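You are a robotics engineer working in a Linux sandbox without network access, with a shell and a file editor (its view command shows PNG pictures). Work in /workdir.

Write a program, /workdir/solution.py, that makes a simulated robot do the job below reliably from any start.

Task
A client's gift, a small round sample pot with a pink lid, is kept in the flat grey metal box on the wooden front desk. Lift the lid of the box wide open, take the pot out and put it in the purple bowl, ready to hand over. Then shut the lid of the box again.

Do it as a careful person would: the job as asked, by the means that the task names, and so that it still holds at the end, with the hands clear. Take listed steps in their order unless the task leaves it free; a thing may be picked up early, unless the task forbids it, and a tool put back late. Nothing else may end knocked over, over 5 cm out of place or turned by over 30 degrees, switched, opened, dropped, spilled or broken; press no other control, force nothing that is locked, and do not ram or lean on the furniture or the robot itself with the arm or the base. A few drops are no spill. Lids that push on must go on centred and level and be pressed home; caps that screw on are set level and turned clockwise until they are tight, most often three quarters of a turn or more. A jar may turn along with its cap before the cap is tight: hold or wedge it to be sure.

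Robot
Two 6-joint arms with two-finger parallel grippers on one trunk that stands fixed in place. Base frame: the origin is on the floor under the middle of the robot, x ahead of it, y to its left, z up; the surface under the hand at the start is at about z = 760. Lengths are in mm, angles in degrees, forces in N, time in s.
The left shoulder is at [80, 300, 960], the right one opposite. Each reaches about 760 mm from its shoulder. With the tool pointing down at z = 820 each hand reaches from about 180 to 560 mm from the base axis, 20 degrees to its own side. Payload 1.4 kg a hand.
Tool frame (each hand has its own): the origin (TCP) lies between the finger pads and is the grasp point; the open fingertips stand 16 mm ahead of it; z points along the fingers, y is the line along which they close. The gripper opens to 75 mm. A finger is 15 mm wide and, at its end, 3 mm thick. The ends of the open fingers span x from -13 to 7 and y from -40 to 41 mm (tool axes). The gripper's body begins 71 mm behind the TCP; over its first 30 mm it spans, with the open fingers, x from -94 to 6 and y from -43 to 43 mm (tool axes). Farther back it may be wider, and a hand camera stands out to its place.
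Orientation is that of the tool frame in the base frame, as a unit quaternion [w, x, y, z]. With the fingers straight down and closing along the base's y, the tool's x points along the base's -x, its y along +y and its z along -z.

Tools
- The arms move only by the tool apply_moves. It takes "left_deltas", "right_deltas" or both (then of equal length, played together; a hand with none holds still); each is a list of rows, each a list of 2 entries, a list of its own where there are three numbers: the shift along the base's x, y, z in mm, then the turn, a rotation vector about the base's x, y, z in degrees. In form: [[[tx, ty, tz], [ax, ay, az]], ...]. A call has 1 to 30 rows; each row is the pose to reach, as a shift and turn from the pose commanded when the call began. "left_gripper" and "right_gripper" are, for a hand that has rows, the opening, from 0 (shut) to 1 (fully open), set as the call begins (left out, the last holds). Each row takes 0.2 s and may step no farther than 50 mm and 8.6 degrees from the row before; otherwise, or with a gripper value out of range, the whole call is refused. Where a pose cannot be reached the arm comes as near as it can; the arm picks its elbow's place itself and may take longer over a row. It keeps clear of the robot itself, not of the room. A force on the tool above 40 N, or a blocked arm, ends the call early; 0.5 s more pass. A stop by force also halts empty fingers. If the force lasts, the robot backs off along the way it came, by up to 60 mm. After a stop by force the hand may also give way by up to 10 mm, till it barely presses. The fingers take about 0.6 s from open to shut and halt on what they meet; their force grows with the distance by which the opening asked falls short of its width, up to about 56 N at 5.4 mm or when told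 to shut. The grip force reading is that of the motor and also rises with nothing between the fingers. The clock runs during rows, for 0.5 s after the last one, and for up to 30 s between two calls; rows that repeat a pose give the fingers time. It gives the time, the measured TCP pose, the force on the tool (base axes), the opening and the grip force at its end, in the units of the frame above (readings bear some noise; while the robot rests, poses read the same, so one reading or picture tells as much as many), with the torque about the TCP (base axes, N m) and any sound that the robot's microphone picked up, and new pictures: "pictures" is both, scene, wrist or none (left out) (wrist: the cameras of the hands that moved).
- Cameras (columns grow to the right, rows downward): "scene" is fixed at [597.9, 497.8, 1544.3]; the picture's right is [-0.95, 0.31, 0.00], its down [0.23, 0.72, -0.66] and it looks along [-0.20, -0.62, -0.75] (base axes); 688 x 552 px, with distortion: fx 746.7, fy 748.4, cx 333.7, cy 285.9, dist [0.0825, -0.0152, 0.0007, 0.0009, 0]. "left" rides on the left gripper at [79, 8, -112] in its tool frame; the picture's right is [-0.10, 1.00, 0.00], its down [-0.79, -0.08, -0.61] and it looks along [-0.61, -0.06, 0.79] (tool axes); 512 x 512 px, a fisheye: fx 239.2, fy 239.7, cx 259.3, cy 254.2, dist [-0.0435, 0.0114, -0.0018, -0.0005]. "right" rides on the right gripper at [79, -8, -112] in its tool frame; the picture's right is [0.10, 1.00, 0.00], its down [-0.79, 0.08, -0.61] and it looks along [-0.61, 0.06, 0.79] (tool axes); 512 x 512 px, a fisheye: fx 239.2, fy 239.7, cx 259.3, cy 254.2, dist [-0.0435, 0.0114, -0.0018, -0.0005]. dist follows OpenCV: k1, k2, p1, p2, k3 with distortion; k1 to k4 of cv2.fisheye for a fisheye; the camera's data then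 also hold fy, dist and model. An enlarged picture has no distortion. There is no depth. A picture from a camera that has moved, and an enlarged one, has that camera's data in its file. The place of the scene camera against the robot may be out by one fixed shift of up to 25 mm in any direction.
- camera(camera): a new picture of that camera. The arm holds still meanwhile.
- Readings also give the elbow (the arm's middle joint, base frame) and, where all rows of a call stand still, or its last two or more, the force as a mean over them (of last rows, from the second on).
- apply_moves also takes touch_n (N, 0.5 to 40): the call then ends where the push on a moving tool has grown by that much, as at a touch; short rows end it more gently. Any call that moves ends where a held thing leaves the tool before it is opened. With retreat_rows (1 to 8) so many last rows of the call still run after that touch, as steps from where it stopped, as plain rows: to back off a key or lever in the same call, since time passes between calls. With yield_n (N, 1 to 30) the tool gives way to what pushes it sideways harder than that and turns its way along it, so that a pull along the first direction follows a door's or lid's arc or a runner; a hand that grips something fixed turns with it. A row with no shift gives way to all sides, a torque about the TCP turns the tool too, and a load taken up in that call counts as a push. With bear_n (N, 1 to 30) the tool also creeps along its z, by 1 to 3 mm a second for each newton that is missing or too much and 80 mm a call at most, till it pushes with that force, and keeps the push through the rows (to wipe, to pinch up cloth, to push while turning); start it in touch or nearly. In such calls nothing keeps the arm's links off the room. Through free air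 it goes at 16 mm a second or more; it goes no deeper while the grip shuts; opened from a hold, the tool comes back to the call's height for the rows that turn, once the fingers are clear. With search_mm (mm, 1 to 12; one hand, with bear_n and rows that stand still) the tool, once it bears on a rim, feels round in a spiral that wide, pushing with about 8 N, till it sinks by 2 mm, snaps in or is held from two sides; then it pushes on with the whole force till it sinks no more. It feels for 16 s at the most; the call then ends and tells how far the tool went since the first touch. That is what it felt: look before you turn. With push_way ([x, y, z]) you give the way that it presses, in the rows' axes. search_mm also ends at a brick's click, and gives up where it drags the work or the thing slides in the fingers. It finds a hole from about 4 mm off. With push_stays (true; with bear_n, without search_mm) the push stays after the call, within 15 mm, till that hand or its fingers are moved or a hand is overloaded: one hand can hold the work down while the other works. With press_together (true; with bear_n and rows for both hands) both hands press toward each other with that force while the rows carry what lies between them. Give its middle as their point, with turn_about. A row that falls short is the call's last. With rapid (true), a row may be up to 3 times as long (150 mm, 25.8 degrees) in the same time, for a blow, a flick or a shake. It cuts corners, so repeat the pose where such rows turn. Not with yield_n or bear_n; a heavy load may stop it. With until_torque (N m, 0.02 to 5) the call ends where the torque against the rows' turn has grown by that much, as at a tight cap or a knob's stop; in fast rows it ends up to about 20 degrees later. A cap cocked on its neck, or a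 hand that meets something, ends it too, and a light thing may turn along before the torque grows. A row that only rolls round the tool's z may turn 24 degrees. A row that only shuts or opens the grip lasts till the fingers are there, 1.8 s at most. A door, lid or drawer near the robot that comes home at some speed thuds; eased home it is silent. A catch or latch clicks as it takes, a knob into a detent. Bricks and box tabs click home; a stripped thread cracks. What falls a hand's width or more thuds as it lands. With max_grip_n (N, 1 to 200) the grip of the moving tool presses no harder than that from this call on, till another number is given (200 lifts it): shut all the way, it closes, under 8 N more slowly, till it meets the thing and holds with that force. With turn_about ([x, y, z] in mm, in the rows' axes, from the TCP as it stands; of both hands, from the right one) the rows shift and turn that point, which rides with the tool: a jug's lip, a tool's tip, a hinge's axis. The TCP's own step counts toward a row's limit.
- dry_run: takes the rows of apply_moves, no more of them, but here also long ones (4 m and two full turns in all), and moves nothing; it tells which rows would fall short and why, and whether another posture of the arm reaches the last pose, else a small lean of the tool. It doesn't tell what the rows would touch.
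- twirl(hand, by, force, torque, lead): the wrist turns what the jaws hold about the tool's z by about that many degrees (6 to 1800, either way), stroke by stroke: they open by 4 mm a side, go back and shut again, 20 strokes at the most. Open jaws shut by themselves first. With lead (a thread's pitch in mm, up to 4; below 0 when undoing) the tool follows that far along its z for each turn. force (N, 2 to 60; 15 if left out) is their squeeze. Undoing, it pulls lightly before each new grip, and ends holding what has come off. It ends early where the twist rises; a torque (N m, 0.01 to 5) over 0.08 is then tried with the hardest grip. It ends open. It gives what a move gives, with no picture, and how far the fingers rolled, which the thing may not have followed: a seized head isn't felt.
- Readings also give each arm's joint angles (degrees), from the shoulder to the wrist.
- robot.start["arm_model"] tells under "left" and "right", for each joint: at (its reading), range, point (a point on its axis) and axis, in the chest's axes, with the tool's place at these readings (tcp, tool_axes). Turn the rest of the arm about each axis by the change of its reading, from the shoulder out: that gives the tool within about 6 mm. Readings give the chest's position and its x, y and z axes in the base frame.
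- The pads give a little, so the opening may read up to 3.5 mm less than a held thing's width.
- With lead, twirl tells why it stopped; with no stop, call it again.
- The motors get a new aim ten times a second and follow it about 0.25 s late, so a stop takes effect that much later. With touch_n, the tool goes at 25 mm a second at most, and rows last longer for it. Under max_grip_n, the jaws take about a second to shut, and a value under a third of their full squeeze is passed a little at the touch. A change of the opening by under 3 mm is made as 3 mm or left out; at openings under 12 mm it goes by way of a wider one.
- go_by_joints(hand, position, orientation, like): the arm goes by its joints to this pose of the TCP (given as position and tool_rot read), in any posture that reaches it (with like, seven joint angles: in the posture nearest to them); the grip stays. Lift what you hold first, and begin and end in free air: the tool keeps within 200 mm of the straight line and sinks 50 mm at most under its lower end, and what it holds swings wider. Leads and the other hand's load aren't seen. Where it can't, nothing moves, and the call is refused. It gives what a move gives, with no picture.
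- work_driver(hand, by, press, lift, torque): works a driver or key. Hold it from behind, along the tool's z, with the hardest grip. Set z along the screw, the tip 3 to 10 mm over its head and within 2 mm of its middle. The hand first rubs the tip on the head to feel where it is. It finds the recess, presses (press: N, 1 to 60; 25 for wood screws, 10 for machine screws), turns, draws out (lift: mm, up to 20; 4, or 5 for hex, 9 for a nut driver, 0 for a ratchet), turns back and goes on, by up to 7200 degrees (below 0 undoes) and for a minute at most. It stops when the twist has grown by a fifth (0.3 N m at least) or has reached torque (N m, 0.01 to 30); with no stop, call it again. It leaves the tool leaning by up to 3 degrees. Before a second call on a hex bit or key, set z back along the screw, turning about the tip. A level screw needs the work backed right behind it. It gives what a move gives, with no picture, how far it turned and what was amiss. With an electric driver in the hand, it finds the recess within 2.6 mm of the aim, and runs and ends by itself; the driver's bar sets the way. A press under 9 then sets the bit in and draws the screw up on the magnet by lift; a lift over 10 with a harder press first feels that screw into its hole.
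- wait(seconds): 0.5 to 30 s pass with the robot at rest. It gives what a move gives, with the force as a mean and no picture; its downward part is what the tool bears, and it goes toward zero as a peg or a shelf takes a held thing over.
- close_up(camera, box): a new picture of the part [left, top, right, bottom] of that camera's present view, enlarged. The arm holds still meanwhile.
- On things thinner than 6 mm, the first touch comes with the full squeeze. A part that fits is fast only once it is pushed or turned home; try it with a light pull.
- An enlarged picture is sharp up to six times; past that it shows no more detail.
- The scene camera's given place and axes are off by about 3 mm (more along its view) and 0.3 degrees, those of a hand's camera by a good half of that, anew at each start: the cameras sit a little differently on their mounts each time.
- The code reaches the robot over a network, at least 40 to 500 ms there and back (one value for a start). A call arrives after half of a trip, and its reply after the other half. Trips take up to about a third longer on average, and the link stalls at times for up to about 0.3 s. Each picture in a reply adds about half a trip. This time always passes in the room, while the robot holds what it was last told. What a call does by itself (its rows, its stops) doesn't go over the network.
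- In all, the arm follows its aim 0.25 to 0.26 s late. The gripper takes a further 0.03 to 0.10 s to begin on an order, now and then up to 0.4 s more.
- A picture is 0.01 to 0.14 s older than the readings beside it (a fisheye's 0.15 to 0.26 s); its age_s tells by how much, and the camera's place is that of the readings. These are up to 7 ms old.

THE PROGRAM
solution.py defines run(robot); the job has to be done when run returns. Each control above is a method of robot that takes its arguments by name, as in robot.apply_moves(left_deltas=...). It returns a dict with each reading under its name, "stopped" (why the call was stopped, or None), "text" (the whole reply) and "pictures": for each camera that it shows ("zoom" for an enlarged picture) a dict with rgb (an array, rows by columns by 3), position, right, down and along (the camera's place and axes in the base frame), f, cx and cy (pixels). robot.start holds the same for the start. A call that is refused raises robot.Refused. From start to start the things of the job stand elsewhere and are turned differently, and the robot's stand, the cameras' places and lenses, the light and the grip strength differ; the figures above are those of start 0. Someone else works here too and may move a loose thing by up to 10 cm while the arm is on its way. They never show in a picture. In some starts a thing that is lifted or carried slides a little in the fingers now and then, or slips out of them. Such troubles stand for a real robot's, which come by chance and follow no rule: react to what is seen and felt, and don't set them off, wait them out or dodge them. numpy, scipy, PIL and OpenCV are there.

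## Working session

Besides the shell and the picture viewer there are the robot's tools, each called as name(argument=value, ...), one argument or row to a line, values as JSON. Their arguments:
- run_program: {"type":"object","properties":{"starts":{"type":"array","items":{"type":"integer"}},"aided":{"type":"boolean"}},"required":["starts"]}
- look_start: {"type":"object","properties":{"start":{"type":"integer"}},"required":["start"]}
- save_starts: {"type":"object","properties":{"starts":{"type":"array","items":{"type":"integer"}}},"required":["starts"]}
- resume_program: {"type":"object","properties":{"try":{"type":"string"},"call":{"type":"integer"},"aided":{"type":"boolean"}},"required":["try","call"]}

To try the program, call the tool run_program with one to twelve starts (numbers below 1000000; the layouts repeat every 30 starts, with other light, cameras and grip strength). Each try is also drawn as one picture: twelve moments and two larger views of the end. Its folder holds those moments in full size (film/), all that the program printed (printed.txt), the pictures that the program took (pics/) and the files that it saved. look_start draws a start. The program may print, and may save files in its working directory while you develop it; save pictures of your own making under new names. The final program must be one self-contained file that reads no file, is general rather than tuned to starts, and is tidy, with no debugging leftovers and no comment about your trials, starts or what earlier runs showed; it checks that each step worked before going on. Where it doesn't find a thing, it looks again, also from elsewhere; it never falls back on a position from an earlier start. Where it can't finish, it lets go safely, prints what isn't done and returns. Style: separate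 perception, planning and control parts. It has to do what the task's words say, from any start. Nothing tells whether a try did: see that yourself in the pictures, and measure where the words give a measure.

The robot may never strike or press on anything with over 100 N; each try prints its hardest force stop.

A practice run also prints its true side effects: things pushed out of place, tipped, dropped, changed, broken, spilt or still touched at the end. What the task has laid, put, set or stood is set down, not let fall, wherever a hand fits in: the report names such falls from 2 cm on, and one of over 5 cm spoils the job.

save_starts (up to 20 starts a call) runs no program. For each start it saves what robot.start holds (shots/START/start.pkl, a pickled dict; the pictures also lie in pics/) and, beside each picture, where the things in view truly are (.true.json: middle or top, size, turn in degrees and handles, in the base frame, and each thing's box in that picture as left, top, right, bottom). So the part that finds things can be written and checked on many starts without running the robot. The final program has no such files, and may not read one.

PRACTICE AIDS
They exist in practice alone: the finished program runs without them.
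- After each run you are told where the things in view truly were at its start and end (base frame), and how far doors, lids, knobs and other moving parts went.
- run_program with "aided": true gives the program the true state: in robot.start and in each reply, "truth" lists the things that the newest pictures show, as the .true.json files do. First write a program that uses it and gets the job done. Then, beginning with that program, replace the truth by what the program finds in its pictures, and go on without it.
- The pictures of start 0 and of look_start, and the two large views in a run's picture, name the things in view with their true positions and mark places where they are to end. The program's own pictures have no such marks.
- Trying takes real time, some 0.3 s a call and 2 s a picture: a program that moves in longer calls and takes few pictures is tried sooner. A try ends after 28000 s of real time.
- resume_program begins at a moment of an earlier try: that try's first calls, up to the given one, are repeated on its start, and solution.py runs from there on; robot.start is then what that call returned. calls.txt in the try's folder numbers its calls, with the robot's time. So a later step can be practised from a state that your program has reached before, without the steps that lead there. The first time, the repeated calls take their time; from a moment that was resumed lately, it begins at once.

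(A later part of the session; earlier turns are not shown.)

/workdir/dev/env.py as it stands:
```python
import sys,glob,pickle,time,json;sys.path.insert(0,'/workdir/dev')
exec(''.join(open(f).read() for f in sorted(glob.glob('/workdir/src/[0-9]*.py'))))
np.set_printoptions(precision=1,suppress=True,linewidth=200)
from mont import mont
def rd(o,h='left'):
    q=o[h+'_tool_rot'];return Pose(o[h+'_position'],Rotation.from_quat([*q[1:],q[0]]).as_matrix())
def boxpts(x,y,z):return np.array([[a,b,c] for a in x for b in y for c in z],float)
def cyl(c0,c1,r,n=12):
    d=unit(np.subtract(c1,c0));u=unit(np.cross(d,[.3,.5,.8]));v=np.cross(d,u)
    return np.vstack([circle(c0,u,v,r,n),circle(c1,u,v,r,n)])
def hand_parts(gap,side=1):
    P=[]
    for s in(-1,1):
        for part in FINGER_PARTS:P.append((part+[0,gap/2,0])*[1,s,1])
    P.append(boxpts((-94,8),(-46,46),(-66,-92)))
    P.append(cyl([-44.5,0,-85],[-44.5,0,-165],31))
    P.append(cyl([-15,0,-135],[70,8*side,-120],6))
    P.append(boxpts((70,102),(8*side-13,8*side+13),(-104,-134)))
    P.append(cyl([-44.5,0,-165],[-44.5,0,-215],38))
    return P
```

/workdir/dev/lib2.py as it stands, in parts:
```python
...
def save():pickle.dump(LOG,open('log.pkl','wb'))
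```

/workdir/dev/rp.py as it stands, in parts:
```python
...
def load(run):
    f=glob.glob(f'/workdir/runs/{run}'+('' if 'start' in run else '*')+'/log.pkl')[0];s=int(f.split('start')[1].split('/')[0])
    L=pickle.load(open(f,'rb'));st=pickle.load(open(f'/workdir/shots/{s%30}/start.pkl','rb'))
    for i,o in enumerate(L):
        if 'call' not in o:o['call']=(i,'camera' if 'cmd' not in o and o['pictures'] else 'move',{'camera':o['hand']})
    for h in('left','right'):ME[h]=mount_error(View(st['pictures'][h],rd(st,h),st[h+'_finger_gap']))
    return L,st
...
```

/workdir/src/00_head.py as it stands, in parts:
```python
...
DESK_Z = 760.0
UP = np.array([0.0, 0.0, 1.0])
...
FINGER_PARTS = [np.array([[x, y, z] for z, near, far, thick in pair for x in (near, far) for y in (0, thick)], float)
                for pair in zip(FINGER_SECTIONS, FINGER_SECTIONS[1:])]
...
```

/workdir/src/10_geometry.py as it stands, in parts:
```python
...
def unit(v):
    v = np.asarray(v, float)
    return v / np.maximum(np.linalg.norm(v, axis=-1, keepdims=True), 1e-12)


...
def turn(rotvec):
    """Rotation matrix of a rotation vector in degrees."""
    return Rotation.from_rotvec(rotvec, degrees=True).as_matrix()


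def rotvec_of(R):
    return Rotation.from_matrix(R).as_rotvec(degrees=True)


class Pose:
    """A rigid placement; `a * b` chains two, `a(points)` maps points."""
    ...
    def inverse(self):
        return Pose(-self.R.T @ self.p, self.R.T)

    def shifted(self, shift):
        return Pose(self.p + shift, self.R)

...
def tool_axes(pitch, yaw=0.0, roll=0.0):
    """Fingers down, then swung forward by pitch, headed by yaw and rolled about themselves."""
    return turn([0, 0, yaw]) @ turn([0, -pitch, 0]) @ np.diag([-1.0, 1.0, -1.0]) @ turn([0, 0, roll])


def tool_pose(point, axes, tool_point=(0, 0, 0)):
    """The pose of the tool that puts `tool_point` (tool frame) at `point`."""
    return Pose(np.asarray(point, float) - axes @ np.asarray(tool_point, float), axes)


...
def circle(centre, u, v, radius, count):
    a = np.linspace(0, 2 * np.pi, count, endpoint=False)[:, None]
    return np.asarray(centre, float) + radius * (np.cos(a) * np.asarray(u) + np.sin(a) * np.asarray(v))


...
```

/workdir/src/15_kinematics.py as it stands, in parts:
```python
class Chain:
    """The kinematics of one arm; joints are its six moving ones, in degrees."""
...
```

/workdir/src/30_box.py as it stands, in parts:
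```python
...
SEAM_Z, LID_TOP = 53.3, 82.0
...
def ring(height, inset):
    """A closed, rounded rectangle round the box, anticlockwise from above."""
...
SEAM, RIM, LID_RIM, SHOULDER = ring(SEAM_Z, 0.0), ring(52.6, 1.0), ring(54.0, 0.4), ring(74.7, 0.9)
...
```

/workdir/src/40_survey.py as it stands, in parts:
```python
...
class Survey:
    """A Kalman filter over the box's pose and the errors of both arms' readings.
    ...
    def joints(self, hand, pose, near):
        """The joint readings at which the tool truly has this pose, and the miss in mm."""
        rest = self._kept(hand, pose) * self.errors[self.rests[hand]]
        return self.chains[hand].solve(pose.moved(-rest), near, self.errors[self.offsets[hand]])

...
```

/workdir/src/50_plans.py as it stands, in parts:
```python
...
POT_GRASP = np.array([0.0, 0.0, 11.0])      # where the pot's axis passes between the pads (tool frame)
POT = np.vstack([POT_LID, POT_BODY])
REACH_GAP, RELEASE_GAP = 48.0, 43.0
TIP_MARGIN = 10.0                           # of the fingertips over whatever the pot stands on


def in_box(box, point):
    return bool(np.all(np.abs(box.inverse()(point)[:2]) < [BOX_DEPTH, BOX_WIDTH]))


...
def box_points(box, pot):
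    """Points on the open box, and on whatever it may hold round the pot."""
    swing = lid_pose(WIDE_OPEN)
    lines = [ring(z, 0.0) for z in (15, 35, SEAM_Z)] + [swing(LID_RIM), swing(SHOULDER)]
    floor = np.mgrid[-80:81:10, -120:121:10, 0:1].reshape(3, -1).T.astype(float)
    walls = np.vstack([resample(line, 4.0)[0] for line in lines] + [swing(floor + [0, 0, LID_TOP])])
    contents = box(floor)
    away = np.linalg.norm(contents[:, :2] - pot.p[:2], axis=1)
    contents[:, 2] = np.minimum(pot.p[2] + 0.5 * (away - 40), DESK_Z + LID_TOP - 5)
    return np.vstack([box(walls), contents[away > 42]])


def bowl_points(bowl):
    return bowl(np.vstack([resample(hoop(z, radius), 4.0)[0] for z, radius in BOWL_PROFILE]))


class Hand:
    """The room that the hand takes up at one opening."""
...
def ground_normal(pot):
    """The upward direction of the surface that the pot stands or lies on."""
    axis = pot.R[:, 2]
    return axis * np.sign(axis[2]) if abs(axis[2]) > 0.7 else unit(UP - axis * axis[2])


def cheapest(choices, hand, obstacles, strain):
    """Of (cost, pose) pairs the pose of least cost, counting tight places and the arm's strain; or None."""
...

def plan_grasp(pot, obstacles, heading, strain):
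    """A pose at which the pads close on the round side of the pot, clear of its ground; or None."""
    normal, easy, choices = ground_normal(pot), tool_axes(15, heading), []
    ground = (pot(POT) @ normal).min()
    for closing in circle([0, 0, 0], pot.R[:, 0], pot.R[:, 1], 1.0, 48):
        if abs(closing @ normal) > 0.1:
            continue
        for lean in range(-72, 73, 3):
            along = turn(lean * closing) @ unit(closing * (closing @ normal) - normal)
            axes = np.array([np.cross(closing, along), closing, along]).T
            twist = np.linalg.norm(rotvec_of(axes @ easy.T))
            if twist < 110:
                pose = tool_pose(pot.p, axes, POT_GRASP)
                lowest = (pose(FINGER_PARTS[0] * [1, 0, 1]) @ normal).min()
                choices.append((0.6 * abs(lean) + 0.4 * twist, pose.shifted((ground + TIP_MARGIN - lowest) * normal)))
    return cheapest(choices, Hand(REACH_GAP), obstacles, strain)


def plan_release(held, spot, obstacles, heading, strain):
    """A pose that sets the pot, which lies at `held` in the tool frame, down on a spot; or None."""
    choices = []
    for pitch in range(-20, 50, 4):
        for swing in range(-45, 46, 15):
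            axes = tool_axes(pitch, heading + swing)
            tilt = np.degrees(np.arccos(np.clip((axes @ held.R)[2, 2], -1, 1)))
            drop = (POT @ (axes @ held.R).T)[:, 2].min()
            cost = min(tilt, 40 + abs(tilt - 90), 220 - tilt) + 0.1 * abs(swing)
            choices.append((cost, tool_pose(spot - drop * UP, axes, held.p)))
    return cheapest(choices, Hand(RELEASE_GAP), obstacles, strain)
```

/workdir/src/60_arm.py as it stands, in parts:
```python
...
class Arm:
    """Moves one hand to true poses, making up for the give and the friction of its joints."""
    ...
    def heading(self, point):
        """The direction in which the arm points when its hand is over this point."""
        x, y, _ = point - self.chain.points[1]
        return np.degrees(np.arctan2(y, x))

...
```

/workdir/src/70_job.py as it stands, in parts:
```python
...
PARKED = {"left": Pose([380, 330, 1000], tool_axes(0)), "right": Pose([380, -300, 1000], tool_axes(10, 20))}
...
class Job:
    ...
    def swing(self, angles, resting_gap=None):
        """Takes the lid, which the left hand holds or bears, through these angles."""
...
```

```bash
cd /workdir && sed -n 140,226p runs/043_start99/calls.txt | cut -c1-220; cat dev/wrap.py; cat dev/mont.py; cat dev/rp.py
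```

```text
140 182.4 s wait
141 182.5 s camera
142 183.3 s close_up
143 186.3 s apply_moves
144 187.9 s apply_moves
145 189.0 s wait
146 189.1 s camera
147 191.7 s apply_moves
148 192.8 s wait
149 192.8 s camera
150 193.9 s close_up
151 195.2 s close_up
152 196.5 s close_up
153 197.8 s close_up
154 199.1 s close_up
155 201.7 s apply_moves
156 202.8 s wait
157 202.9 s camera
158 203.8 s close_up
159 205.1 s close_up
160 206.6 s close_up
161 207.9 s close_up
162 209.3 s close_up
163 211.9 s apply_moves
164 213.0 s wait
165 213.1 s camera
166 214.1 s close_up
167 215.4 s close_up
168 216.8 s close_up
169 218.2 s close_up
170 219.7 s close_up
171 223.9 s apply_moves
172 226.0 s apply_moves
173 227.0 s wait
174 227.1 s camera
175 227.3 s close_up
176 228.6 s close_up
177 231.8 s apply_moves
178 232.9 s wait
179 233.0 s camera
180 235.2 s wait
181 235.3 s camera
182 237.7 s apply_moves
183 239.1 s apply_moves
184 240.7 s apply_moves
185 242.9 s apply_moves
186 244.3 s apply_moves
187 245.5 s apply_moves
188 247.3 s apply_moves
189 248.4 s wait
190 248.5 s camera
191 249.4 s close_up
192 251.7 s apply_moves
193 252.8 s wait
194 252.9 s camera
195 253.8 s close_up
196 256.8 s apply_moves
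197 258.4 s apply_moves
198 259.5 s wait
199 259.6 s camera
200 262.2 s apply_moves
201 263.2 s wait
202 263.3 s camera
203 264.4 s close_up
204 265.7 s close_up
205 266.9 s close_up
206 268.3 s close_up
207 269.6 s close_up
208 272.0 s apply_moves
209 273.1 s wait
210 273.2 s camera
211 274.1 s close_up
212 275.4 s close_up
213 276.7 s close_up
214 278.0 s close_up
215 279.3 s close_up
216 280.7 s close_up
217 283.1 s apply_moves
218 284.2 s wait
219 284.3 s camera
220 285.2 s close_up
221 286.5 s close_up
222 287.8 s close_up
223 289.0 s close_up
224 290.2 s close_up
225 294.2 s apply_moves
226 296.2 s apply_moves


# ---- dev logging ----
import pickle,time,traceback
np.set_printoptions(precision=1,suppress=True,linewidth=200)
LOG=[];NOTES=[];G={}
OUT=open('dev.txt','w')
def say(*a):print(*a,file=OUT);OUT.flush()
class Spy:
    def __init__(s,robot):s.r=robot;s.start=robot.start;s.last=robot.start;s.Refused=robot.Refused;s.n=0;s.tag=''
    def __getattr__(s,k):
        f=getattr(s.r,k)
        def g(**a):
            o=f(**a);s.n+=1
            s.last=dict(s.last,**o);s.last.pop('heard',None)
            if 'heard' in o:s.last['heard']=o['heard'];say('   HEARD',s.n,o['heard'])
            s.last['call']=(s.n,k,{x:y for x,y in a.items() if 'deltas' not in x});s.last['tag']=s.tag
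            j=G.get('job')
            if j:s.last['est']={'left':(j.left.pose.p,j.left.pose.R),'right':(j.right.pose.p,j.right.pose.R),'box':(j.box.p,j.box.R),'angle':j.angle}
            LOG.append(s.last)
            if o.get('stopped'):say('   STOP',s.n,o['stopped'][:70])
            return o
        return g
def truth(name):
    for x in G['robot'].last.get('truth',[]):
        if x['name']==name:return x
def off():
    t=truth('cash box lid')
    return G['job'].box(HINGE)-t['pivot'] if t else np.zeros(3)
def state():
    t=truth('cash box lid');p=truth('sample pot of cream');b=truth('mask bowl');j=G['job'];r=G['robot']
    return 't=%.0f'%r.last['clock']+(' lid %s piv %s off %s'%(t['now'],t['pivot'],off()) if t else '')+(' pot %s tilt %s'%(p['centre'],p['tilt']) if p else '')+(' bowl %s'%b['centre'] if b else '')+' gaps %s %s'%(j.left.gap,j.right.gap)
def wrap_method(name):
    f=getattr(Job,name)
    def g(self,*a,**k):
        G['job']=self;r=G['robot'];old=r.tag;r.tag=name
        try:o=f(self,*a,**k)
        except Exception as e:say('%4d %s FAILED %r'%(r.n,name,e),state());raise
        finally:r.tag=old
        say('%4d %s'%(r.n,name),state());return o
    setattr(Job,name,g)
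for _n in 'find_box brace_box pinch_tab release_catch prop_lid swing swing_open pick place lay_lid_down press_lid shut_lid withdraw pot_in_box pot_on_desk pot_is_in_bowl set_down put_back swing_shut'.split():
    if hasattr(Job,_n):wrap_method(_n)
_learn=Survey.learn
def learn(self,slopes,step,left):
    C=self.spread(slopes);say('%4d   look'%G['robot'].n,step,'maha %.1f'%np.sqrt(step@np.linalg.solve(C,step)),'share %.2f'%G.get('share',0));_learn(self,slopes,step,left)
Survey.learn=learn
_match=match
def match(*a,**k):
    m=_match(*a,**k);G['share']=m.share;return m
def wrap_thing(fn,name,dz):
    f=globals()[fn]
    def g(*a,**k):
        t0=time.process_time();o=f(*a,**k);t=truth(name);P=o[0] if isinstance(o,tuple) else o
        say('%4d   %s'%(G['robot'].n,fn),None if P is None else (P.p-off()-t['centre']+[0,0,dz] if t else P.p),'' if P is None else P.R[:,2]*10,'share %.2f cpu %.1f'%(G.get('share',0),time.process_time()-t0));return o
    globals()[fn]=g
for _a in (('fit_pot','sample pot of cream',0),('follow_pot','sample pot of cream',0),('fit_bowl','mask bowl',28)):
    if _a[0] in globals():wrap_thing(*_a)
_grip=Arm.grip
def grip(self,gap,**k):
    t=truth('sample pot of cream');say('%4d   grip'%G['robot'].n,gap,'elbow %.0f'%self.joints[2],'axes z',self.pose.R[:,2]*10,'tip-pot',self.pose(POT_GRASP)-off()-t['centre'] if t else None);_grip(self,gap,**k)
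Arm.grip=grip
_nud=Arm._nudge
def nud(self,step):
    a=self.joints.copy();p=self.pose(FINGERTIP);_nud(self,step);say('%4d   nudge'%G['robot'].n,np.round(step*10),np.round((self.joints-a)*10),self.pose(FINGERTIP)-p)
Arm._nudge=nud
_bear=Job.bear_down
def bear(self,seat,down):
    o=_bear(self,seat,down);I=self.box.inverse();say('       bear',down,I(self.right.pose(NAIL))[1:],'left',I(self.left.pose(PINCH)),self.left.gap);return o
Job.bear_down=bear
_run=run
def run(robot):
    G['robot']=robot=Spy(robot)
    try:_run(robot)
    except Exception:
        say(traceback.format_exc()[-700:]);print('EXC')
    finally:pickle.dump(LOG,open('log.pkl','wb'))
import sys,cv2,numpy as np
def mont(files,out,cols,scale=1.0,labels=None):
    ims=[]
    for i,f in enumerate(files):
        im=cv2.imread(f) if isinstance(f,str) else f
        if scale!=1: im=cv2.resize(im,None,fx=scale,fy=scale,interpolation=cv2.INTER_AREA if scale<1 else cv2.INTER_CUBIC)
        im=im.copy()
        if labels: cv2.putText(im,str(labels[i]),(5,20),0,0.7,(0,255,255),2)
        ims.append(im)
    h=max(i.shape[0] for i in ims); w=max(i.shape[1] for i in ims)
    rows=(len(ims)+cols-1)//cols
    M=np.zeros((rows*h,cols*w,3),np.uint8)
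    for i,im in enumerate(ims):
        M[(i//cols)*h:(i//cols)*h+im.shape[0],(i%cols)*w:(i%cols)*w+im.shape[1]]=im
    cv2.imwrite(out,M)
# replay a logged run through the survey
from env import *
def draw(view,edges,cam,sc=2):
    im=cv2.resize((255*(view.rgb[...,::-1]/255.)**.75).astype(np.uint8),None,fx=sc,fy=sc,interpolation=cv2.INTER_CUBIC)
    uv=view.project(cam.inverse()(edges.points));ok=view.shows(uv)
    for u,k,o in zip(uv,edges.kinds,ok):
        if o: cv2.circle(im,tuple(int(v) for v in (u+.5)*sc),1,[(255,255,0),(0,0,255),(255,0,255),(0,255,0),(0,255,255)][k],-1)
    return im
def T(o,name):
    for x in o.get('truth',[]):
        if x['name']==name:return x
ME={}
def load(run):
    f=glob.glob(f'/workdir/runs/{run}'+('' if 'start' in run else '*')+'/log.pkl')[0];s=int(f.split('start')[1].split('/')[0])
    L=pickle.load(open(f,'rb'));st=pickle.load(open(f'/workdir/shots/{s%30}/start.pkl','rb'))
    for i,o in enumerate(L):
        if 'call' not in o:o['call']=(i,'camera' if 'cmd' not in o and o['pictures'] else 'move',{'camera':o['hand']})
    for h in('left','right'):ME[h]=mount_error(View(st['pictures'][h],rd(st,h),st[h+'_finger_gap']))
    return L,st
def looks(L,chains):
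    for o in L:
        if o['call'][1]!='camera':continue
        h=o['call'][2]['camera']
        if h=='scene':continue
        c=chains[h];q,_=c.solve(rd(o,h),np.array(o[h+'_joint angles'])[c.used])
        yield o,h,q,View(o['pictures'][h],rd(o,h),o[h+'_finger_gap'],ME[h])
```

```bash
cd /workdir && python3 - <<'E'
from PIL import Image
names=['163_right','204_right','205_zoom','206_zoom','209_right','211_right']
W=512
im=Image.new('RGB',(W*3,W*2))
for i,n in enumerate(names):
    im.paste(Image.open(f'runs/043_start99/pics/{n}.png').convert('RGB').resize((W,W)),(W*(i%3),W*(i//3)))
im.save('dev/m1.png')
E
```

```text
(no output)
```

View /workdir/dev/m1.png

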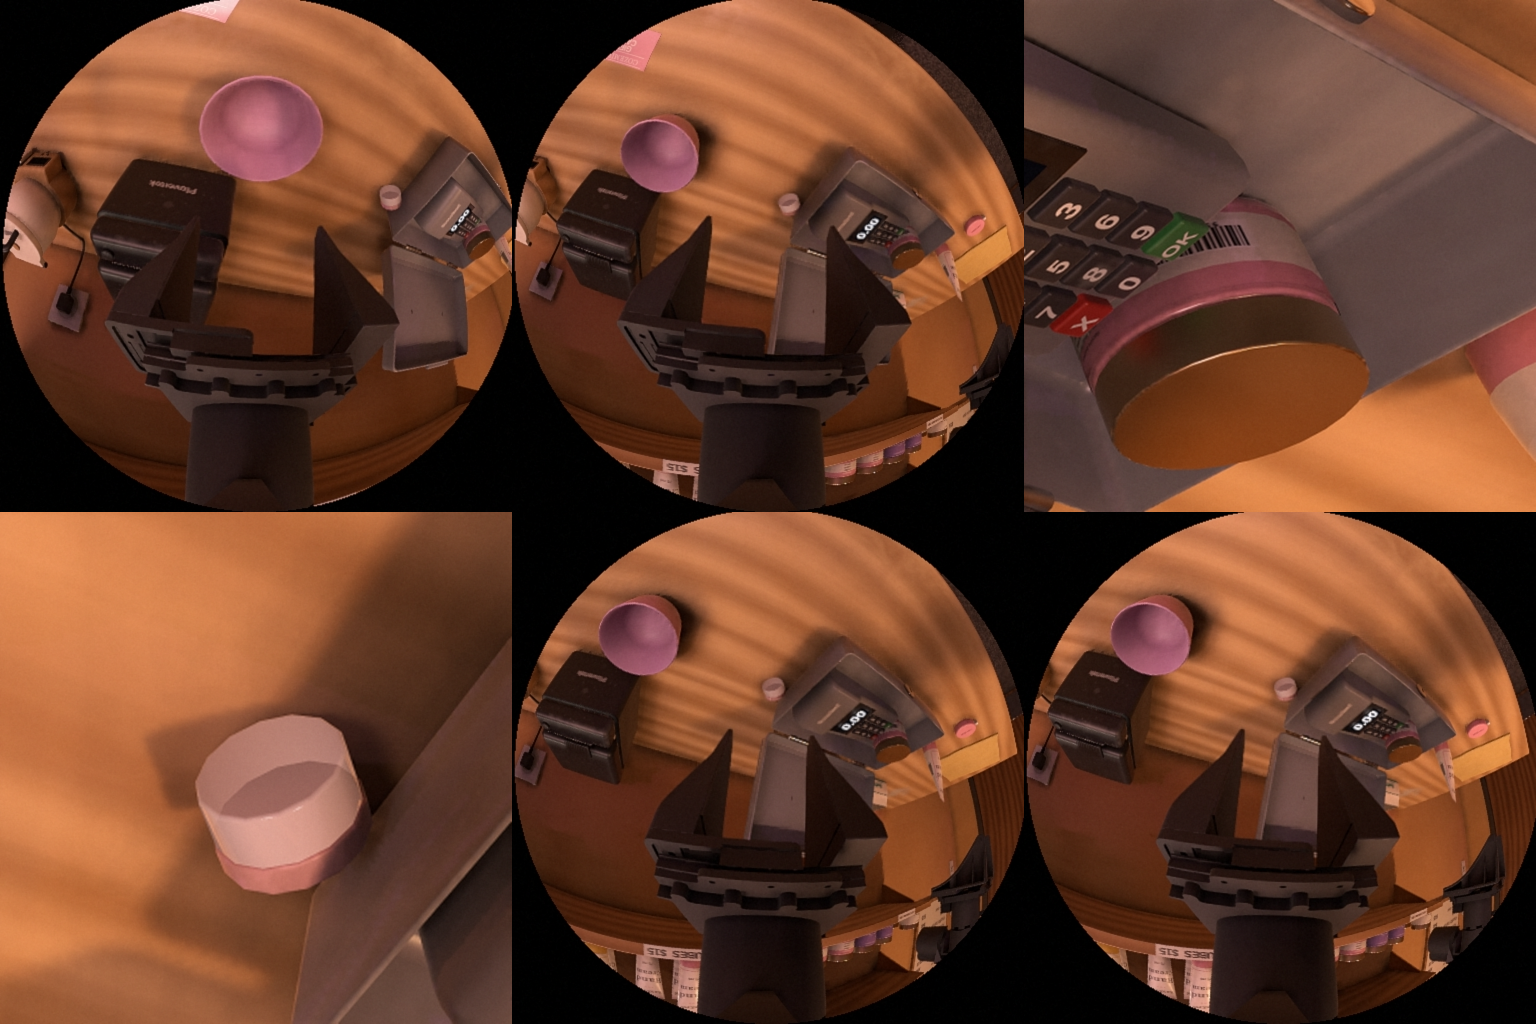

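```bash
cd /workdir && for f in dev/e1[4-9].py dev/e2[0-2].py; do echo "=== $f"; head -c 1500 $f; done; echo; echo ==== env; cat dev/env.py; cat dev/sum.sh; ls runs | sed 's/_start.*//' | uniq -c | tail -30
```

```text
=== dev/e14.py
def blob(phi):
    pts=np.array([[-92,57],[-92,64.5],[-83,53.5],[-80.5,53.5],[-81,76.4],[-76,80],[-70,82]])-TAB[[0,2]]
    c,s=np.cos(np.radians(phi)),np.sin(np.radians(phi));n=-pts[:,0]*s+pts[:,1]*c
    return n.min(),n.max()
def deep(theta,pitch,y,s=22,n=None):
    R=tool_axes(pitch,0,90);lo,hi=blob(theta-90+pitch)
    if n is None:n=(lo+hi)/2
    up=R[:,1]*np.sign(R[2,1])
    return Pose(lid_pose(theta)(TAB+[0,y,0])+n*up+(s-16)*R[:,2],R)
def run(robot):
    robot,S,L,Rr=setup(robot)
    try:
        lid=truth(robot.start,'cash box lid');S.place_box(Pose(np.array(lid['pivot'])-HINGE),5,1)
        L.move([Pose([380,300,1000],tool_axes(0)),Pose([400,110,1040],tool_axes(20))]);locate(L,S)
        L.move([S.box*tool_pose([-160,60,200],tool_axes(35))]);locate(L,S)
        at=hold(Rr,S);y=-10
        pinch_tab(L,S,y,67)
        held=L.pose;L.trim=L.trim*0
        for f in (4,6,8,10,12,14,16,18,20,22,25):
            L.move([held]*2,force=[-0.3*f,0,f],at=PIN,pace=8,free=False)
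            up=L.pose(PIN)[2]-held(PIN)[2];print('   f',f,'up %.1f'%up,L.gap)
            if up>8 or L.gap<3:break
        def lift(th):return lid_pose(th).R@[0,0,2.7*np.cos(np.radians(th+12))]
        for th in (12,18,24):
            L.move([S.box*tool_pose(lid_pose(th)(TAB+[0,y,0]),tool_axes(67,0,90),PIN)],force=lift(th),pace=12);L.correct()
        L.look();lidinfo(robot,L,'pinched')
        Rr.move([at(-128,60)],pace=12);Rr.move([at(-130,76)],pace=12);Rr.move([at(-115,70)],pace=12);Rr.settle(at(-103,60)=== dev/e15.py
def blob(phi):
    pts=np.array([[-92,57],[-92,64.5],[-83,53.5],[-80.5,53.5],[-81,76.4],[-76,80],[-70,82]])-TAB[[0,2]]
    c,s=np.cos(np.radians(phi)),np.sin(np.radians(phi));n=-pts[:,0]*s+pts[:,1]*c
    return n.min(),n.max()
def pitch_at(th):return np.interp(th,[0,20,45,60,105],[67,68,72,72,58])
def deep(theta,y=-10,s=22,n=None):
    pitch=pitch_at(theta);R=tool_axes(pitch,0,90);lo,hi=blob(theta-90+pitch)
    n=(lo+hi)/2 if n is None else lo+n
    up=R[:,1]*np.sign(R[2,1])
    return Pose(lid_pose(theta)(TAB+[0,y,0])+n*up+(s-16)*R[:,2],R)
def lift(th):return lid_pose(th).R@[0,0,3.3*np.cos(np.radians(th+12))]
def run(robot):
    robot,S,L,Rr=setup(robot)
    try:
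        lid=truth(robot.start,'cash box lid');S.place_box(Pose(np.array(lid['pivot'])-HINGE),5,1)
        L.move([Pose([380,300,1000],tool_axes(0)),Pose([400,110,1040],tool_axes(20))]);locate(L,S)
        L.move([S.box*tool_pose([-160,60,200],tool_axes(35))]);locate(L,S)
        at=hold(Rr,S);y=-10
        pinch_tab(L,S,y,67)
        held=L.pose;L.trim=L.trim*0
        for f in (4,6,8,10,12,14,16,18,20,22,25):
            L.move([held]*2,force=[-0.3*f,0,f],at=PIN,pace=8,free=False)
            up=L.pose(PIN)[2]-held(PIN)[2]
            if up>8 or L.gap<3:break
        print('   f',f,'up %.1f'%up,L.gap);lidinfo(robot,L,'pop')
        if L.gap<3 or up<8:return
        for th in (12,18,24):
            L.move([S.box*tool_pose(lid_pose(th)(TAB+[0,y,0]),tool_axes(67,0,90),PIN)],force=lift(th),pace=12);L.correct()
       === dev/e16.py


def run(robot):
    job=Job(robot);job.find_box();arm=job.right
    arm.move([PARKED["right"], job.box * side_pose(-165, 150)], gap=0, max_grip_n=FULL_GRIP)
    job.close_in(arm, side_pose(-150, 100), 3)
    job.close_in(arm, side_pose(-137, 68), 1.5)
    def rep(tag):
        v=arm.look();g=job.box.inverse()*arm.pose*v.mount
        m=match(v,shut_box,g.moved,np.diag(np.array([5,5,5,1,1,1])**2));P=g.moved(m.step)*v.mount.inverse()
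        say(tag,'read',(job.box.inverse()*arm.pose)(NAIL),'seen',P(NAIL),'%.2f'%m.share,'F',arm.reply['right_wrist_force'],truth('cash box lid')['pivot'])
    for y in(-132,-128,-124,-120,-116,-112):
        arm.move([job.box*side_pose(y,62)]*2,pace=8);rep(y)
    seat=arm.rest()
    for down in(2,4,6,10,14):
        arm.move([seat]*2,force=[0,3.5+.2*down,-down],at=NAIL,pace=8,free=False);rep('D%d'%down)
    robot.close_up(camera='right',box=[200,170,310,280])
=== dev/e17.py

def run(robot):
    job=Job(robot);G['job']=job;data=[]
    rng=np.random.default_rng(1)
    for arm,base in ((job.right,Pose([500,140,930],tool_axes(36,38))),(job.left,Pose([420,110,930],tool_axes(67,0,90)))):
        if arm is job.left: job.right.move([PARKED['right']])
        else: job.left.move([PARKED['left']]);arm.move([PARKED['right']])
        arm.move([base],free=False);q0=arm.aim.copy()
        def go(q,pace,rep=1):
            b=arm.joints.copy();arm._send([arm.chain.pose(q)]*rep,pace,{});data.append((arm.hand,pace,rep,q.copy(),b,arm.joints.copy(),arm.reply[arm.hand+'_wrist_force'],arm.reply[arm.hand+'_wrist_torque']))
        q=q0.copy()
        for way in (1,-1,1):
            for i in range(7):q=q+way*0.25;go(q,35)
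        for i in range(22):
            q=q0+rng.uniform(-1.5,1.5,6);go(q,(35,35,4)[i%3])
            if i%4==0:go(q,35,3)
    pickle.dump(data,open('fr.pkl','wb'))
=== dev/e18.py

def run(robot):
    job=Job(robot);G['job']=job;data=[]
    arm=job.right
    job.left.move([PARKED['left']]);arm.move([PARKED['right']])
    for base in (Pose([500,140,930],tool_axes(36,38)),Pose([480,110,930],tool_axes(36,38))):
        arm.move([base],free=False)
        def go(tag,poses,pace=35):
            arm._send(poses,pace,{});data.append((tag,poses[-1].p,poses[-1].R,np.array(arm.reply['right_joint angles'])[arm.chain.used],arm.read.p,arm.read.R))
        up=base.shifted([0,0,20])
        for k in range(3):
            go('up',[up]);go('one',[base]);go('rep',[base]);go('rep',[base]);go('rep10',[base]*10)
        for k in range(4):
            go('up',[up]);go('slow',[base]*5,3);go('rep',[base])
        go('up',[up])
        for k in range(14):go('step',[base.shifted([0,0,18-2*k])])
    pickle.dump(data,open('fr.pkl','wb'))
=== dev/e19.py


# ---- practice only: let the pot go once during the carry, to exercise the recovery ----
_place0=Job.place
DROPPED=[]
def place(self):
    if not DROPPED:
        DROPPED.append(1);arm=self.right
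        bx=[x['centre'][0] for x in G['robot'].start['truth'] if x['name']=='mask bowl'][0]
        mode={462:'desk',542:'box',434:'desk2',532:'bowl',451:'edge',447:'box2',406:'desk',471:'bowl'}.get(int(bx),'desk')
        if mode!='box':self.carry(over(arm.pose,CARRY_Z),pace=15)
        spot=self.bowl([0,0,BOWL_FLOOR+1])
        rel=over(plan_release(self.held,spot,bowl_points(self.bowl),arm.heading(spot),arm.strain),CARRY_Z)
        share={'desk':.72,'desk2':.62,'bowl':1,'edge':.5,'box':0,'box2':.2}[mode]
        if share:self.carry(arm.pose.moved(share*arm.pose.step_to(rel)),pace=25)
        if mode=='desk':self.carry(arm.pose.shifted([-55,0,0]),pace=25)
        arm.grip(45);arm.grip(0);say('DROP',mode,state())
    _place0(self)
Job.place=place
=== dev/e20.py


# ---- practice only: push the box to the far corner of its range first ----
_open0=Job.open_lid
PUSHED=[]
def open_lid(self):
    if not PUSHED:
        PUSHED.append(1);self.find_box();arm=self.left;box=self.box
        at=lambda x,z:box*tool_pose([x,-8,z],tool_axes(50),FINGERTIP)
        arm.move([at(-120,110),at(-105,35)],gap=75);arm.move([at(-30,35)],pace=8,force=[6,0,0])
        arm.move([at(-80,35),at(-100,120),PARKED['left']]);self.angle=None;say('PUSHED',state())
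    _open0(self)
Job.open_lid=open_lid
=== dev/e21.py


# ---- practice only: one made-up trouble at each step, to exercise withdraw ----
_bx=lambda:int([x['centre'][0] for x in G['robot'].start['truth'] if x['name']=='mask bowl'][0])
PLAN={447:('pinch_tab','lay_lid_down'),406:('release_catch','swing_shut'),471:('prop_lid','swing97'),467:('swing32','brace_box'),422:('swing48',)}
FIRED=set()
def _inject(name):
    f=getattr(Job,name)
    def g(self,*a,**k):
        key=name
        if name=='swing':
            key='swing%d'%a[0][0]
            if key in PLAN.get(_bx(),()) and key not in FIRED:a=(a[0][:3],)+a[1:]
        o=f(self,*a,**k)
        if key in PLAN.get(_bx(),()) and key not in FIRED:
            FIRED.add(key);raise Trouble('made up after '+key)
        return o
    setattr(Job,name,g)
for _n in 'brace_box pinch_tab release_catch prop_lid swing swing_shut lay_lid_down'.split():_inject(_n)
=== dev/e22.py


# ---- practice only: forget the box once it is open ----
_so=Job.swing_open
def so(self):
    _so(self);self.angle=None;self.survey.begin(Pose());raise Trouble('made up: box forgotten')
Job.swing_open=so

==== env
import sys,glob,pickle,time,json;sys.path.insert(0,'/workdir/dev')
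exec(''.join(open(f).read() for f in sorted(glob.glob('/workdir/src/[0-9]*.py'))))
np.set_printoptions(precision=1,suppress=True,linewidth=200)
from mont import mont
def rd(o,h='left'):
    q=o[h+'_tool_rot'];return Pose(o[h+'_position'],Rotation.from_quat([*q[1:],q[0]]).as_matrix())
def boxpts(x,y,z):return np.array([[a,b,c] for a in x for b in y for c in z],float)
def cyl(c0,c1,r,n=12):
    d=unit(np.subtract(c1,c0));u=unit(np.cross(d,[.3,.5,.8]));v=np.cross(d,u)
    return np.vstack([circle(c0,u,v,r,n),circle(c1,u,v,r,n)])
def hand_parts(gap,side=1):
    P=[]
    for s in(-1,1):
        for part in FINGER_PARTS:P.append((part+[0,gap/2,0])*[1,s,1])
    P.append(boxpts((-94,8),(-46,46),(-66,-92)))
    P.append(cyl([-44.5,0,-85],[-44.5,0,-165],31))
    P.append(cyl([-15,0,-135],[70,8*side,-120],6))
    P.append(boxpts((70,102),(8*side-13,8*side+13),(-104,-134)))
    P.append(cyl([-44.5,0,-165],[-44.5,0,-215],38))
    return P
#!/bin/bash
# dev/sum.sh RUN [grep -v pattern]
for d in /workdir/runs/$1_*; do echo "== $d"; grep -v "${2:-   look\|  bear }" $d/dev.txt | sed 's/ bowl \[[^]]*\]//; s/\.0\([],]\)/\1/g' | cut -c1-${3:-150}; done
      1 014
      1 015
      2 016
      1 017
      1 018
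      1 019
      1 020
      1 021
      1 022
      1 023
      2 024
      6 025
      3 026
      1 027
      4 028
      6 029
      2 030
      4 031
      8 032
      2 033
      5 034
     12 035
      3 036
     10 037
      3 038
      1 039
      1 040
     12 041
      2 042
     10 043
```

```bash
cd /workdir && sed -n 1,3p runs/043_start99/calls.txt; sed -n 112,140p runs/043_start99/calls.txt; grep -l "slipped out" runs/*/printed.txt; grep -c "" /dev/null; grep -h "Trouble" runs/0[2-4]*/printed.txt | sort | uniq -c | sort -rn
```

```text
1 1.9 s apply_moves
2 3.8 s apply_moves
3 4.8 s wait
112 143.8 s wait
113 143.9 s camera
114 144.1 s close_up
115 149.2 s apply_moves
116 150.3 s apply_moves
117 151.4 s wait
118 151.5 s camera
119 151.6 s close_up
120 153.0 s apply_moves
121 154.0 s apply_moves
122 154.8 s apply_moves
123 155.6 s apply_moves
124 156.6 s apply_moves
125 159.6 s apply_moves
126 161.4 s apply_moves
127 162.2 s apply_moves
128 165.9 s apply_moves
129 167.3 s apply_moves
130 168.9 s apply_moves
131 170.5 s apply_moves
132 172.5 s apply_moves
133 174.0 s apply_moves
134 175.2 s apply_moves
135 177.0 s apply_moves
136 178.1 s wait
137 178.2 s camera
138 179.0 s close_up
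139 181.3 s apply_moves
140 182.4 s wait
runs/031_start12/printed.txt
runs/031_start14/printed.txt
runs/031_start15/printed.txt
runs/031_start18/printed.txt
runs/037_start22/printed.txt
runs/043_start99/printed.txt
0
     10 Trouble: the hand can't get at the pot
      6 Trouble: the pot slipped out of the fingers
      6 Trouble: the pot isn't where it was
      6 Trouble: the fingers missed the pot
      3 Trouble: the fingertip missed the ledge
      3 Trouble: made up: box forgotten
      2 Trouble: the pot doesn't show under the fingers
      2 Trouble: the fingers don't get round the pot
      2 Trouble: a hand lost its hold at the catch
      1 Trouble: made up after swing_shut
      1 Trouble: made up after swing97
      1 Trouble: made up after swing48
      1 Trouble: made up after swing32
      1 Trouble: made up after release_catch
      1 Trouble: made up after prop_lid
      1 Trouble: made up after pinch_tab
      1 Trouble: made up after lay_lid_down
      1 Trouble: made up after brace_box
```

```bash
cd /workdir && cp -r src old/src_043 && cat > dev/cover.py <<'E'
# share of pots lying on the desk beside the box for which a grasp is planned
from env import *
from multiprocessing import Pool
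st=pickle.load(open('/workdir/shots/0/start.pkl','rb'))
class R: start=st
S=Survey({h:Chain(st,h) for h in PARKED});arm=Arm(R,'right',S)
arm.joints,_=S.joints('right',PARKED['right'],arm.joints)
def case(seed):
    r=np.random.default_rng(seed)
    box=Pose([r.choice([480,530,580]),r.choice([71,121,171]),DESK_Z])
    lying=seed%3>0;yaw=r.uniform(0,360)
    Rm=turn([0,0,yaw])@turn([0,90,0]) if lying else turn([r.choice([0,180]),0,0])
    z=15 if lying else 9.2
    ext=(POT@Rm.T)[:,1].max();gap=r.choice([0,0,5,12,25])
    pot=Pose(box([r.uniform(-75,75),-125+4-ext-gap,z]),Rm)
    bowl=Pose(box([r.uniform(-100,0),r.uniform(-330,-240),0]))
    g=plan_grasp(pot,np.vstack([box_points(box,pot),bowl_points(bowl)]),arm.heading(pot.p),arm.strain)
    a=np.degrees(np.arccos(abs(Rm[0,2]))) if lying else -1
    return lying,gap,a,g is not None,box.p[0],(box.inverse()(pot.p))[0]
if __name__=='__main__':
    out=np.array(Pool(8).map(case,range(360)),float)
    for ly in(0,1):
        for gap in(0,5,12,25):
            o=out[(out[:,0]==ly)&(out[:,1]==gap)]
            s='lying' if ly else 'flat '
            print(s,gap,'%d/%d'%(o[:,3].sum(),len(o)),' by angle of axis to wall:' if ly else '',*(['%d/%d'%(o[(o[:,2]>=a)&(o[:,2]<a+15),3].sum(),((o[:,2]>=a)&(o[:,2]<a+15)).sum()) for a in range(0,90,15)] if ly else []))
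    print('all %.2f'%out[:,3].mean(),[(b,round(out[out[:,4]==b,3].mean(),2)) for b in(480,530,580)])
E
cd dev && nproc && OMP_NUM_THREADS=1 timeout 550 python3 cover.py
```

```text
2
flat  0 43/43 
flat  5 25/25 
flat  12 23/23 
flat  25 29/29 
lying 0 36/104  by angle of axis to wall: 18/20 11/17 2/13 2/18 1/17 2/19
lying 5 14/45  by angle of axis to wall: 7/7 1/11 1/6 0/7 2/6 3/8
lying 12 8/40  by angle of axis to wall: 0/4 0/7 1/9 1/5 3/7 3/8
lying 25 30/51  by angle of axis to wall: 7/12 4/8 9/12 5/9 1/3 4/7
all 0.58 [(480, np.float64(0.59)), (530, np.float64(0.66)), (580, np.float64(0.48))]
```

```bash
cd /workdir && python3 - <<'E'
import re
p='src/50_plans.py';s=open(p).read()
s=s.replace('''REACH_GAP, RELEASE_GAP = 48.0, 43.0
''','''REACH_GAP, RELEASE_GAP = 48.0, 43.0
NARROW_GAPS = (41.0, 31.0)                  # for tight places: round the pot's side, and over its flat faces
''')
s=s.replace('''    lines = [ring(z, 0.0) for z in (15, 35, SEAM_Z)] + [swing(LID_RIM), swing(SHOULDER)]
''','''    lines = [ring(SEAM_Z * share, 7.5 * (1 - share)) for share in (0.2, 0.4, 0.6, 0.8, 1.0)]
    lines += [swing(LID_RIM), swing(SHOULDER)]
''')
s=s.replace('''    contents = box(floor)
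    away = np.linalg.norm(contents[:, :2] - pot.p[:2], axis=1)
''','''    if not in_box(box, pot.p):
        return box(np.vstack([walls, floor + SEAM_Z * UP]))
    contents = box(floor)
    away = np.linalg.norm(contents[:, :2] - pot.p[:2], axis=1)
''')
a=s.index('def plan_grasp');b=s.index('def plan_release')
s=s[:a]+'''def grasp_choices(pot, closings, heading):
    """(cost, pose) pairs at which the pads close on the pot along one of these lines, clear of its ground."""
    normal, easy, choices = ground_normal(pot), tool_axes(15, heading), []
    ground = (pot(POT) @ normal).min()
    for closing in closings[np.abs(closings @ normal) <= 0.1]:
        for lean in range(-72, 73, 3):
            along = turn(lean * closing) @ unit(closing * (closing @ normal) - normal)
            axes = np.array([np.cross(closing, along), closing, along]).T
            twist = np.linalg.norm(rotvec_of(axes @ easy.T))
            if twist < 110:
                pose = tool_pose(pot.p, axes, POT_GRASP)
                lowest = (pose(FINGER_PARTS[0] * [1, 0, 1]) @ normal).min()
                choices.append((0.6 * abs(lean) + 0.4 * twist, pose.shifted((ground + TIP_MARGIN - lowest) * normal)))
    return choices


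def plan_grasp(pot, obstacles, heading, strain):
    """The pose and the opening with which to take the pot; or None."""
    by_side = grasp_choices(pot, circle([0, 0, 0], pot.R[:, 0], pot.R[:, 1], 1.0, 48), heading)
    by_faces = grasp_choices(pot, np.outer([1, -1], pot.R[:, 2]), heading)
    for choices, gap in zip((by_side, by_side, by_faces), (REACH_GAP,) + NARROW_GAPS):
        pose = cheapest(choices, Hand(gap), obstacles, strain)
        if pose is not None:
            return pose, gap
    return None


'''+s[b:]
open(p,'w').write(s)
E
cd dev && sed -i 's/Pool(8)/Pool(2)/' cover.py && OMP_NUM_THREADS=1 timeout 570 python3 cover.py
```

```text
flat  0 34/43 
flat  5 24/25 
flat  12 23/23 
flat  25 29/29 
lying 0 21/104  by angle of axis to wall: 8/20 4/17 2/13 0/18 3/17 4/19
lying 5 17/45  by angle of axis to wall: 4/7 4/11 1/6 1/7 4/6 3/8
lying 12 28/40  by angle of axis to wall: 3/4 6/7 7/9 3/5 6/7 3/8
lying 25 47/51  by angle of axis to wall: 12/12 8/8 12/12 8/9 1/3 6/7
all 0.62 [(480, np.float64(0.72)), (530, np.float64(0.67)), (580, np.float64(0.47))]
```

```bash
cd /workdir && python3 - <<'E'
p='src/50_plans.py';s=open(p).read()
s=s.replace('''REACH_GAP, RELEASE_GAP = 48.0, 43.0
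NARROW_GAPS = (41.0, 31.0)                  # for tight places: round the pot's side, and over its flat faces
''','''REACH_GAP, RELEASE_GAP = 48.0, 43.0
''')
a=s.index('def grasp_choices');b=s.index('def plan_release')
s=s[:a]+'''def plan_grasp(pot, obstacles, heading, strain):
    """A pose at which the pads close on the pot, clear of its ground; or None.

    They take it by its round side where there is room, else by its flat faces, else across its edges."""
    normal, easy, choices = ground_normal(pot), tool_axes(15, heading), []
    ground = (pot(POT) @ normal).min()
    first = unit(np.cross(normal, pot.R[:, np.argmin(np.abs(normal @ pot.R[:, 1:])) + 1]))
    for closing in circle([0, 0, 0], first, np.cross(normal, first), 1.0, 48):
        skew = np.degrees(np.arcsin(min(1.0, abs(closing @ pot.R[:, 2]))))
        misfit = 1.5 * min(skew, 100 - skew)
        for lean in range(-72, 73, 3):
            along = turn(lean * closing) @ -normal
            axes = np.array([np.cross(closing, along), closing, along]).T
            twist = np.linalg.norm(rotvec_of(axes @ easy.T))
            if twist < TW:
                pose = tool_pose(pot.p, axes, POT_GRASP)
                lowest = (pose(FINGER_PARTS[0] * [1, 0, 1]) @ normal).min()
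                choices.append((0.6 * abs(lean) + 0.4 * twist + misfit,
                                pose.shifted((ground + TIP_MARGIN - lowest) * normal)))
    return cheapest(choices, Hand(REACH_GAP), obstacles, strain)


TW=110
'''+s[b:]
open(p,'w').write(s)
E
cd dev && python3 - <<'E'
from env import *
st=pickle.load(open('/workdir/shots/0/start.pkl','rb'));c=Chain(st,'right');print(c.low,c.high,c.home)
E
sed -i 's/range(360)/range(150)/' cover.py; time OMP_NUM_THREADS=1 timeout 570 python3 cover.py
```

```text
[-148.  -88.    2.  -88.    2. -118.] [173. 118. 175.  88. 178. 118.] [-0.2 26.9 93.3 59.9 90.4 -0.3]
flat  0 20/22 
flat  5 9/10 
flat  12 8/8 
flat  25 10/10 
lying 0 27/37  by angle of axis to wall: 7/10 4/4 4/5 8/8 1/4 3/6
lying 5 27/27  by angle of axis to wall: 5/5 8/8 3/3 4/4 4/4 3/3
lying 12 14/16  by angle of axis to wall: 1/1 3/3 1/1 2/2 3/3 4/6
lying 25 20/20  by angle of axis to wall: 7/7 3/3 4/4 2/2 1/1 3/3
all 0.90 [(480, np.float64(0.95)), (530, np.float64(0.93)), (580, np.float64(0.83))]
real	1m53.502s
user	3m44.184s
sys	0m0.078s
```

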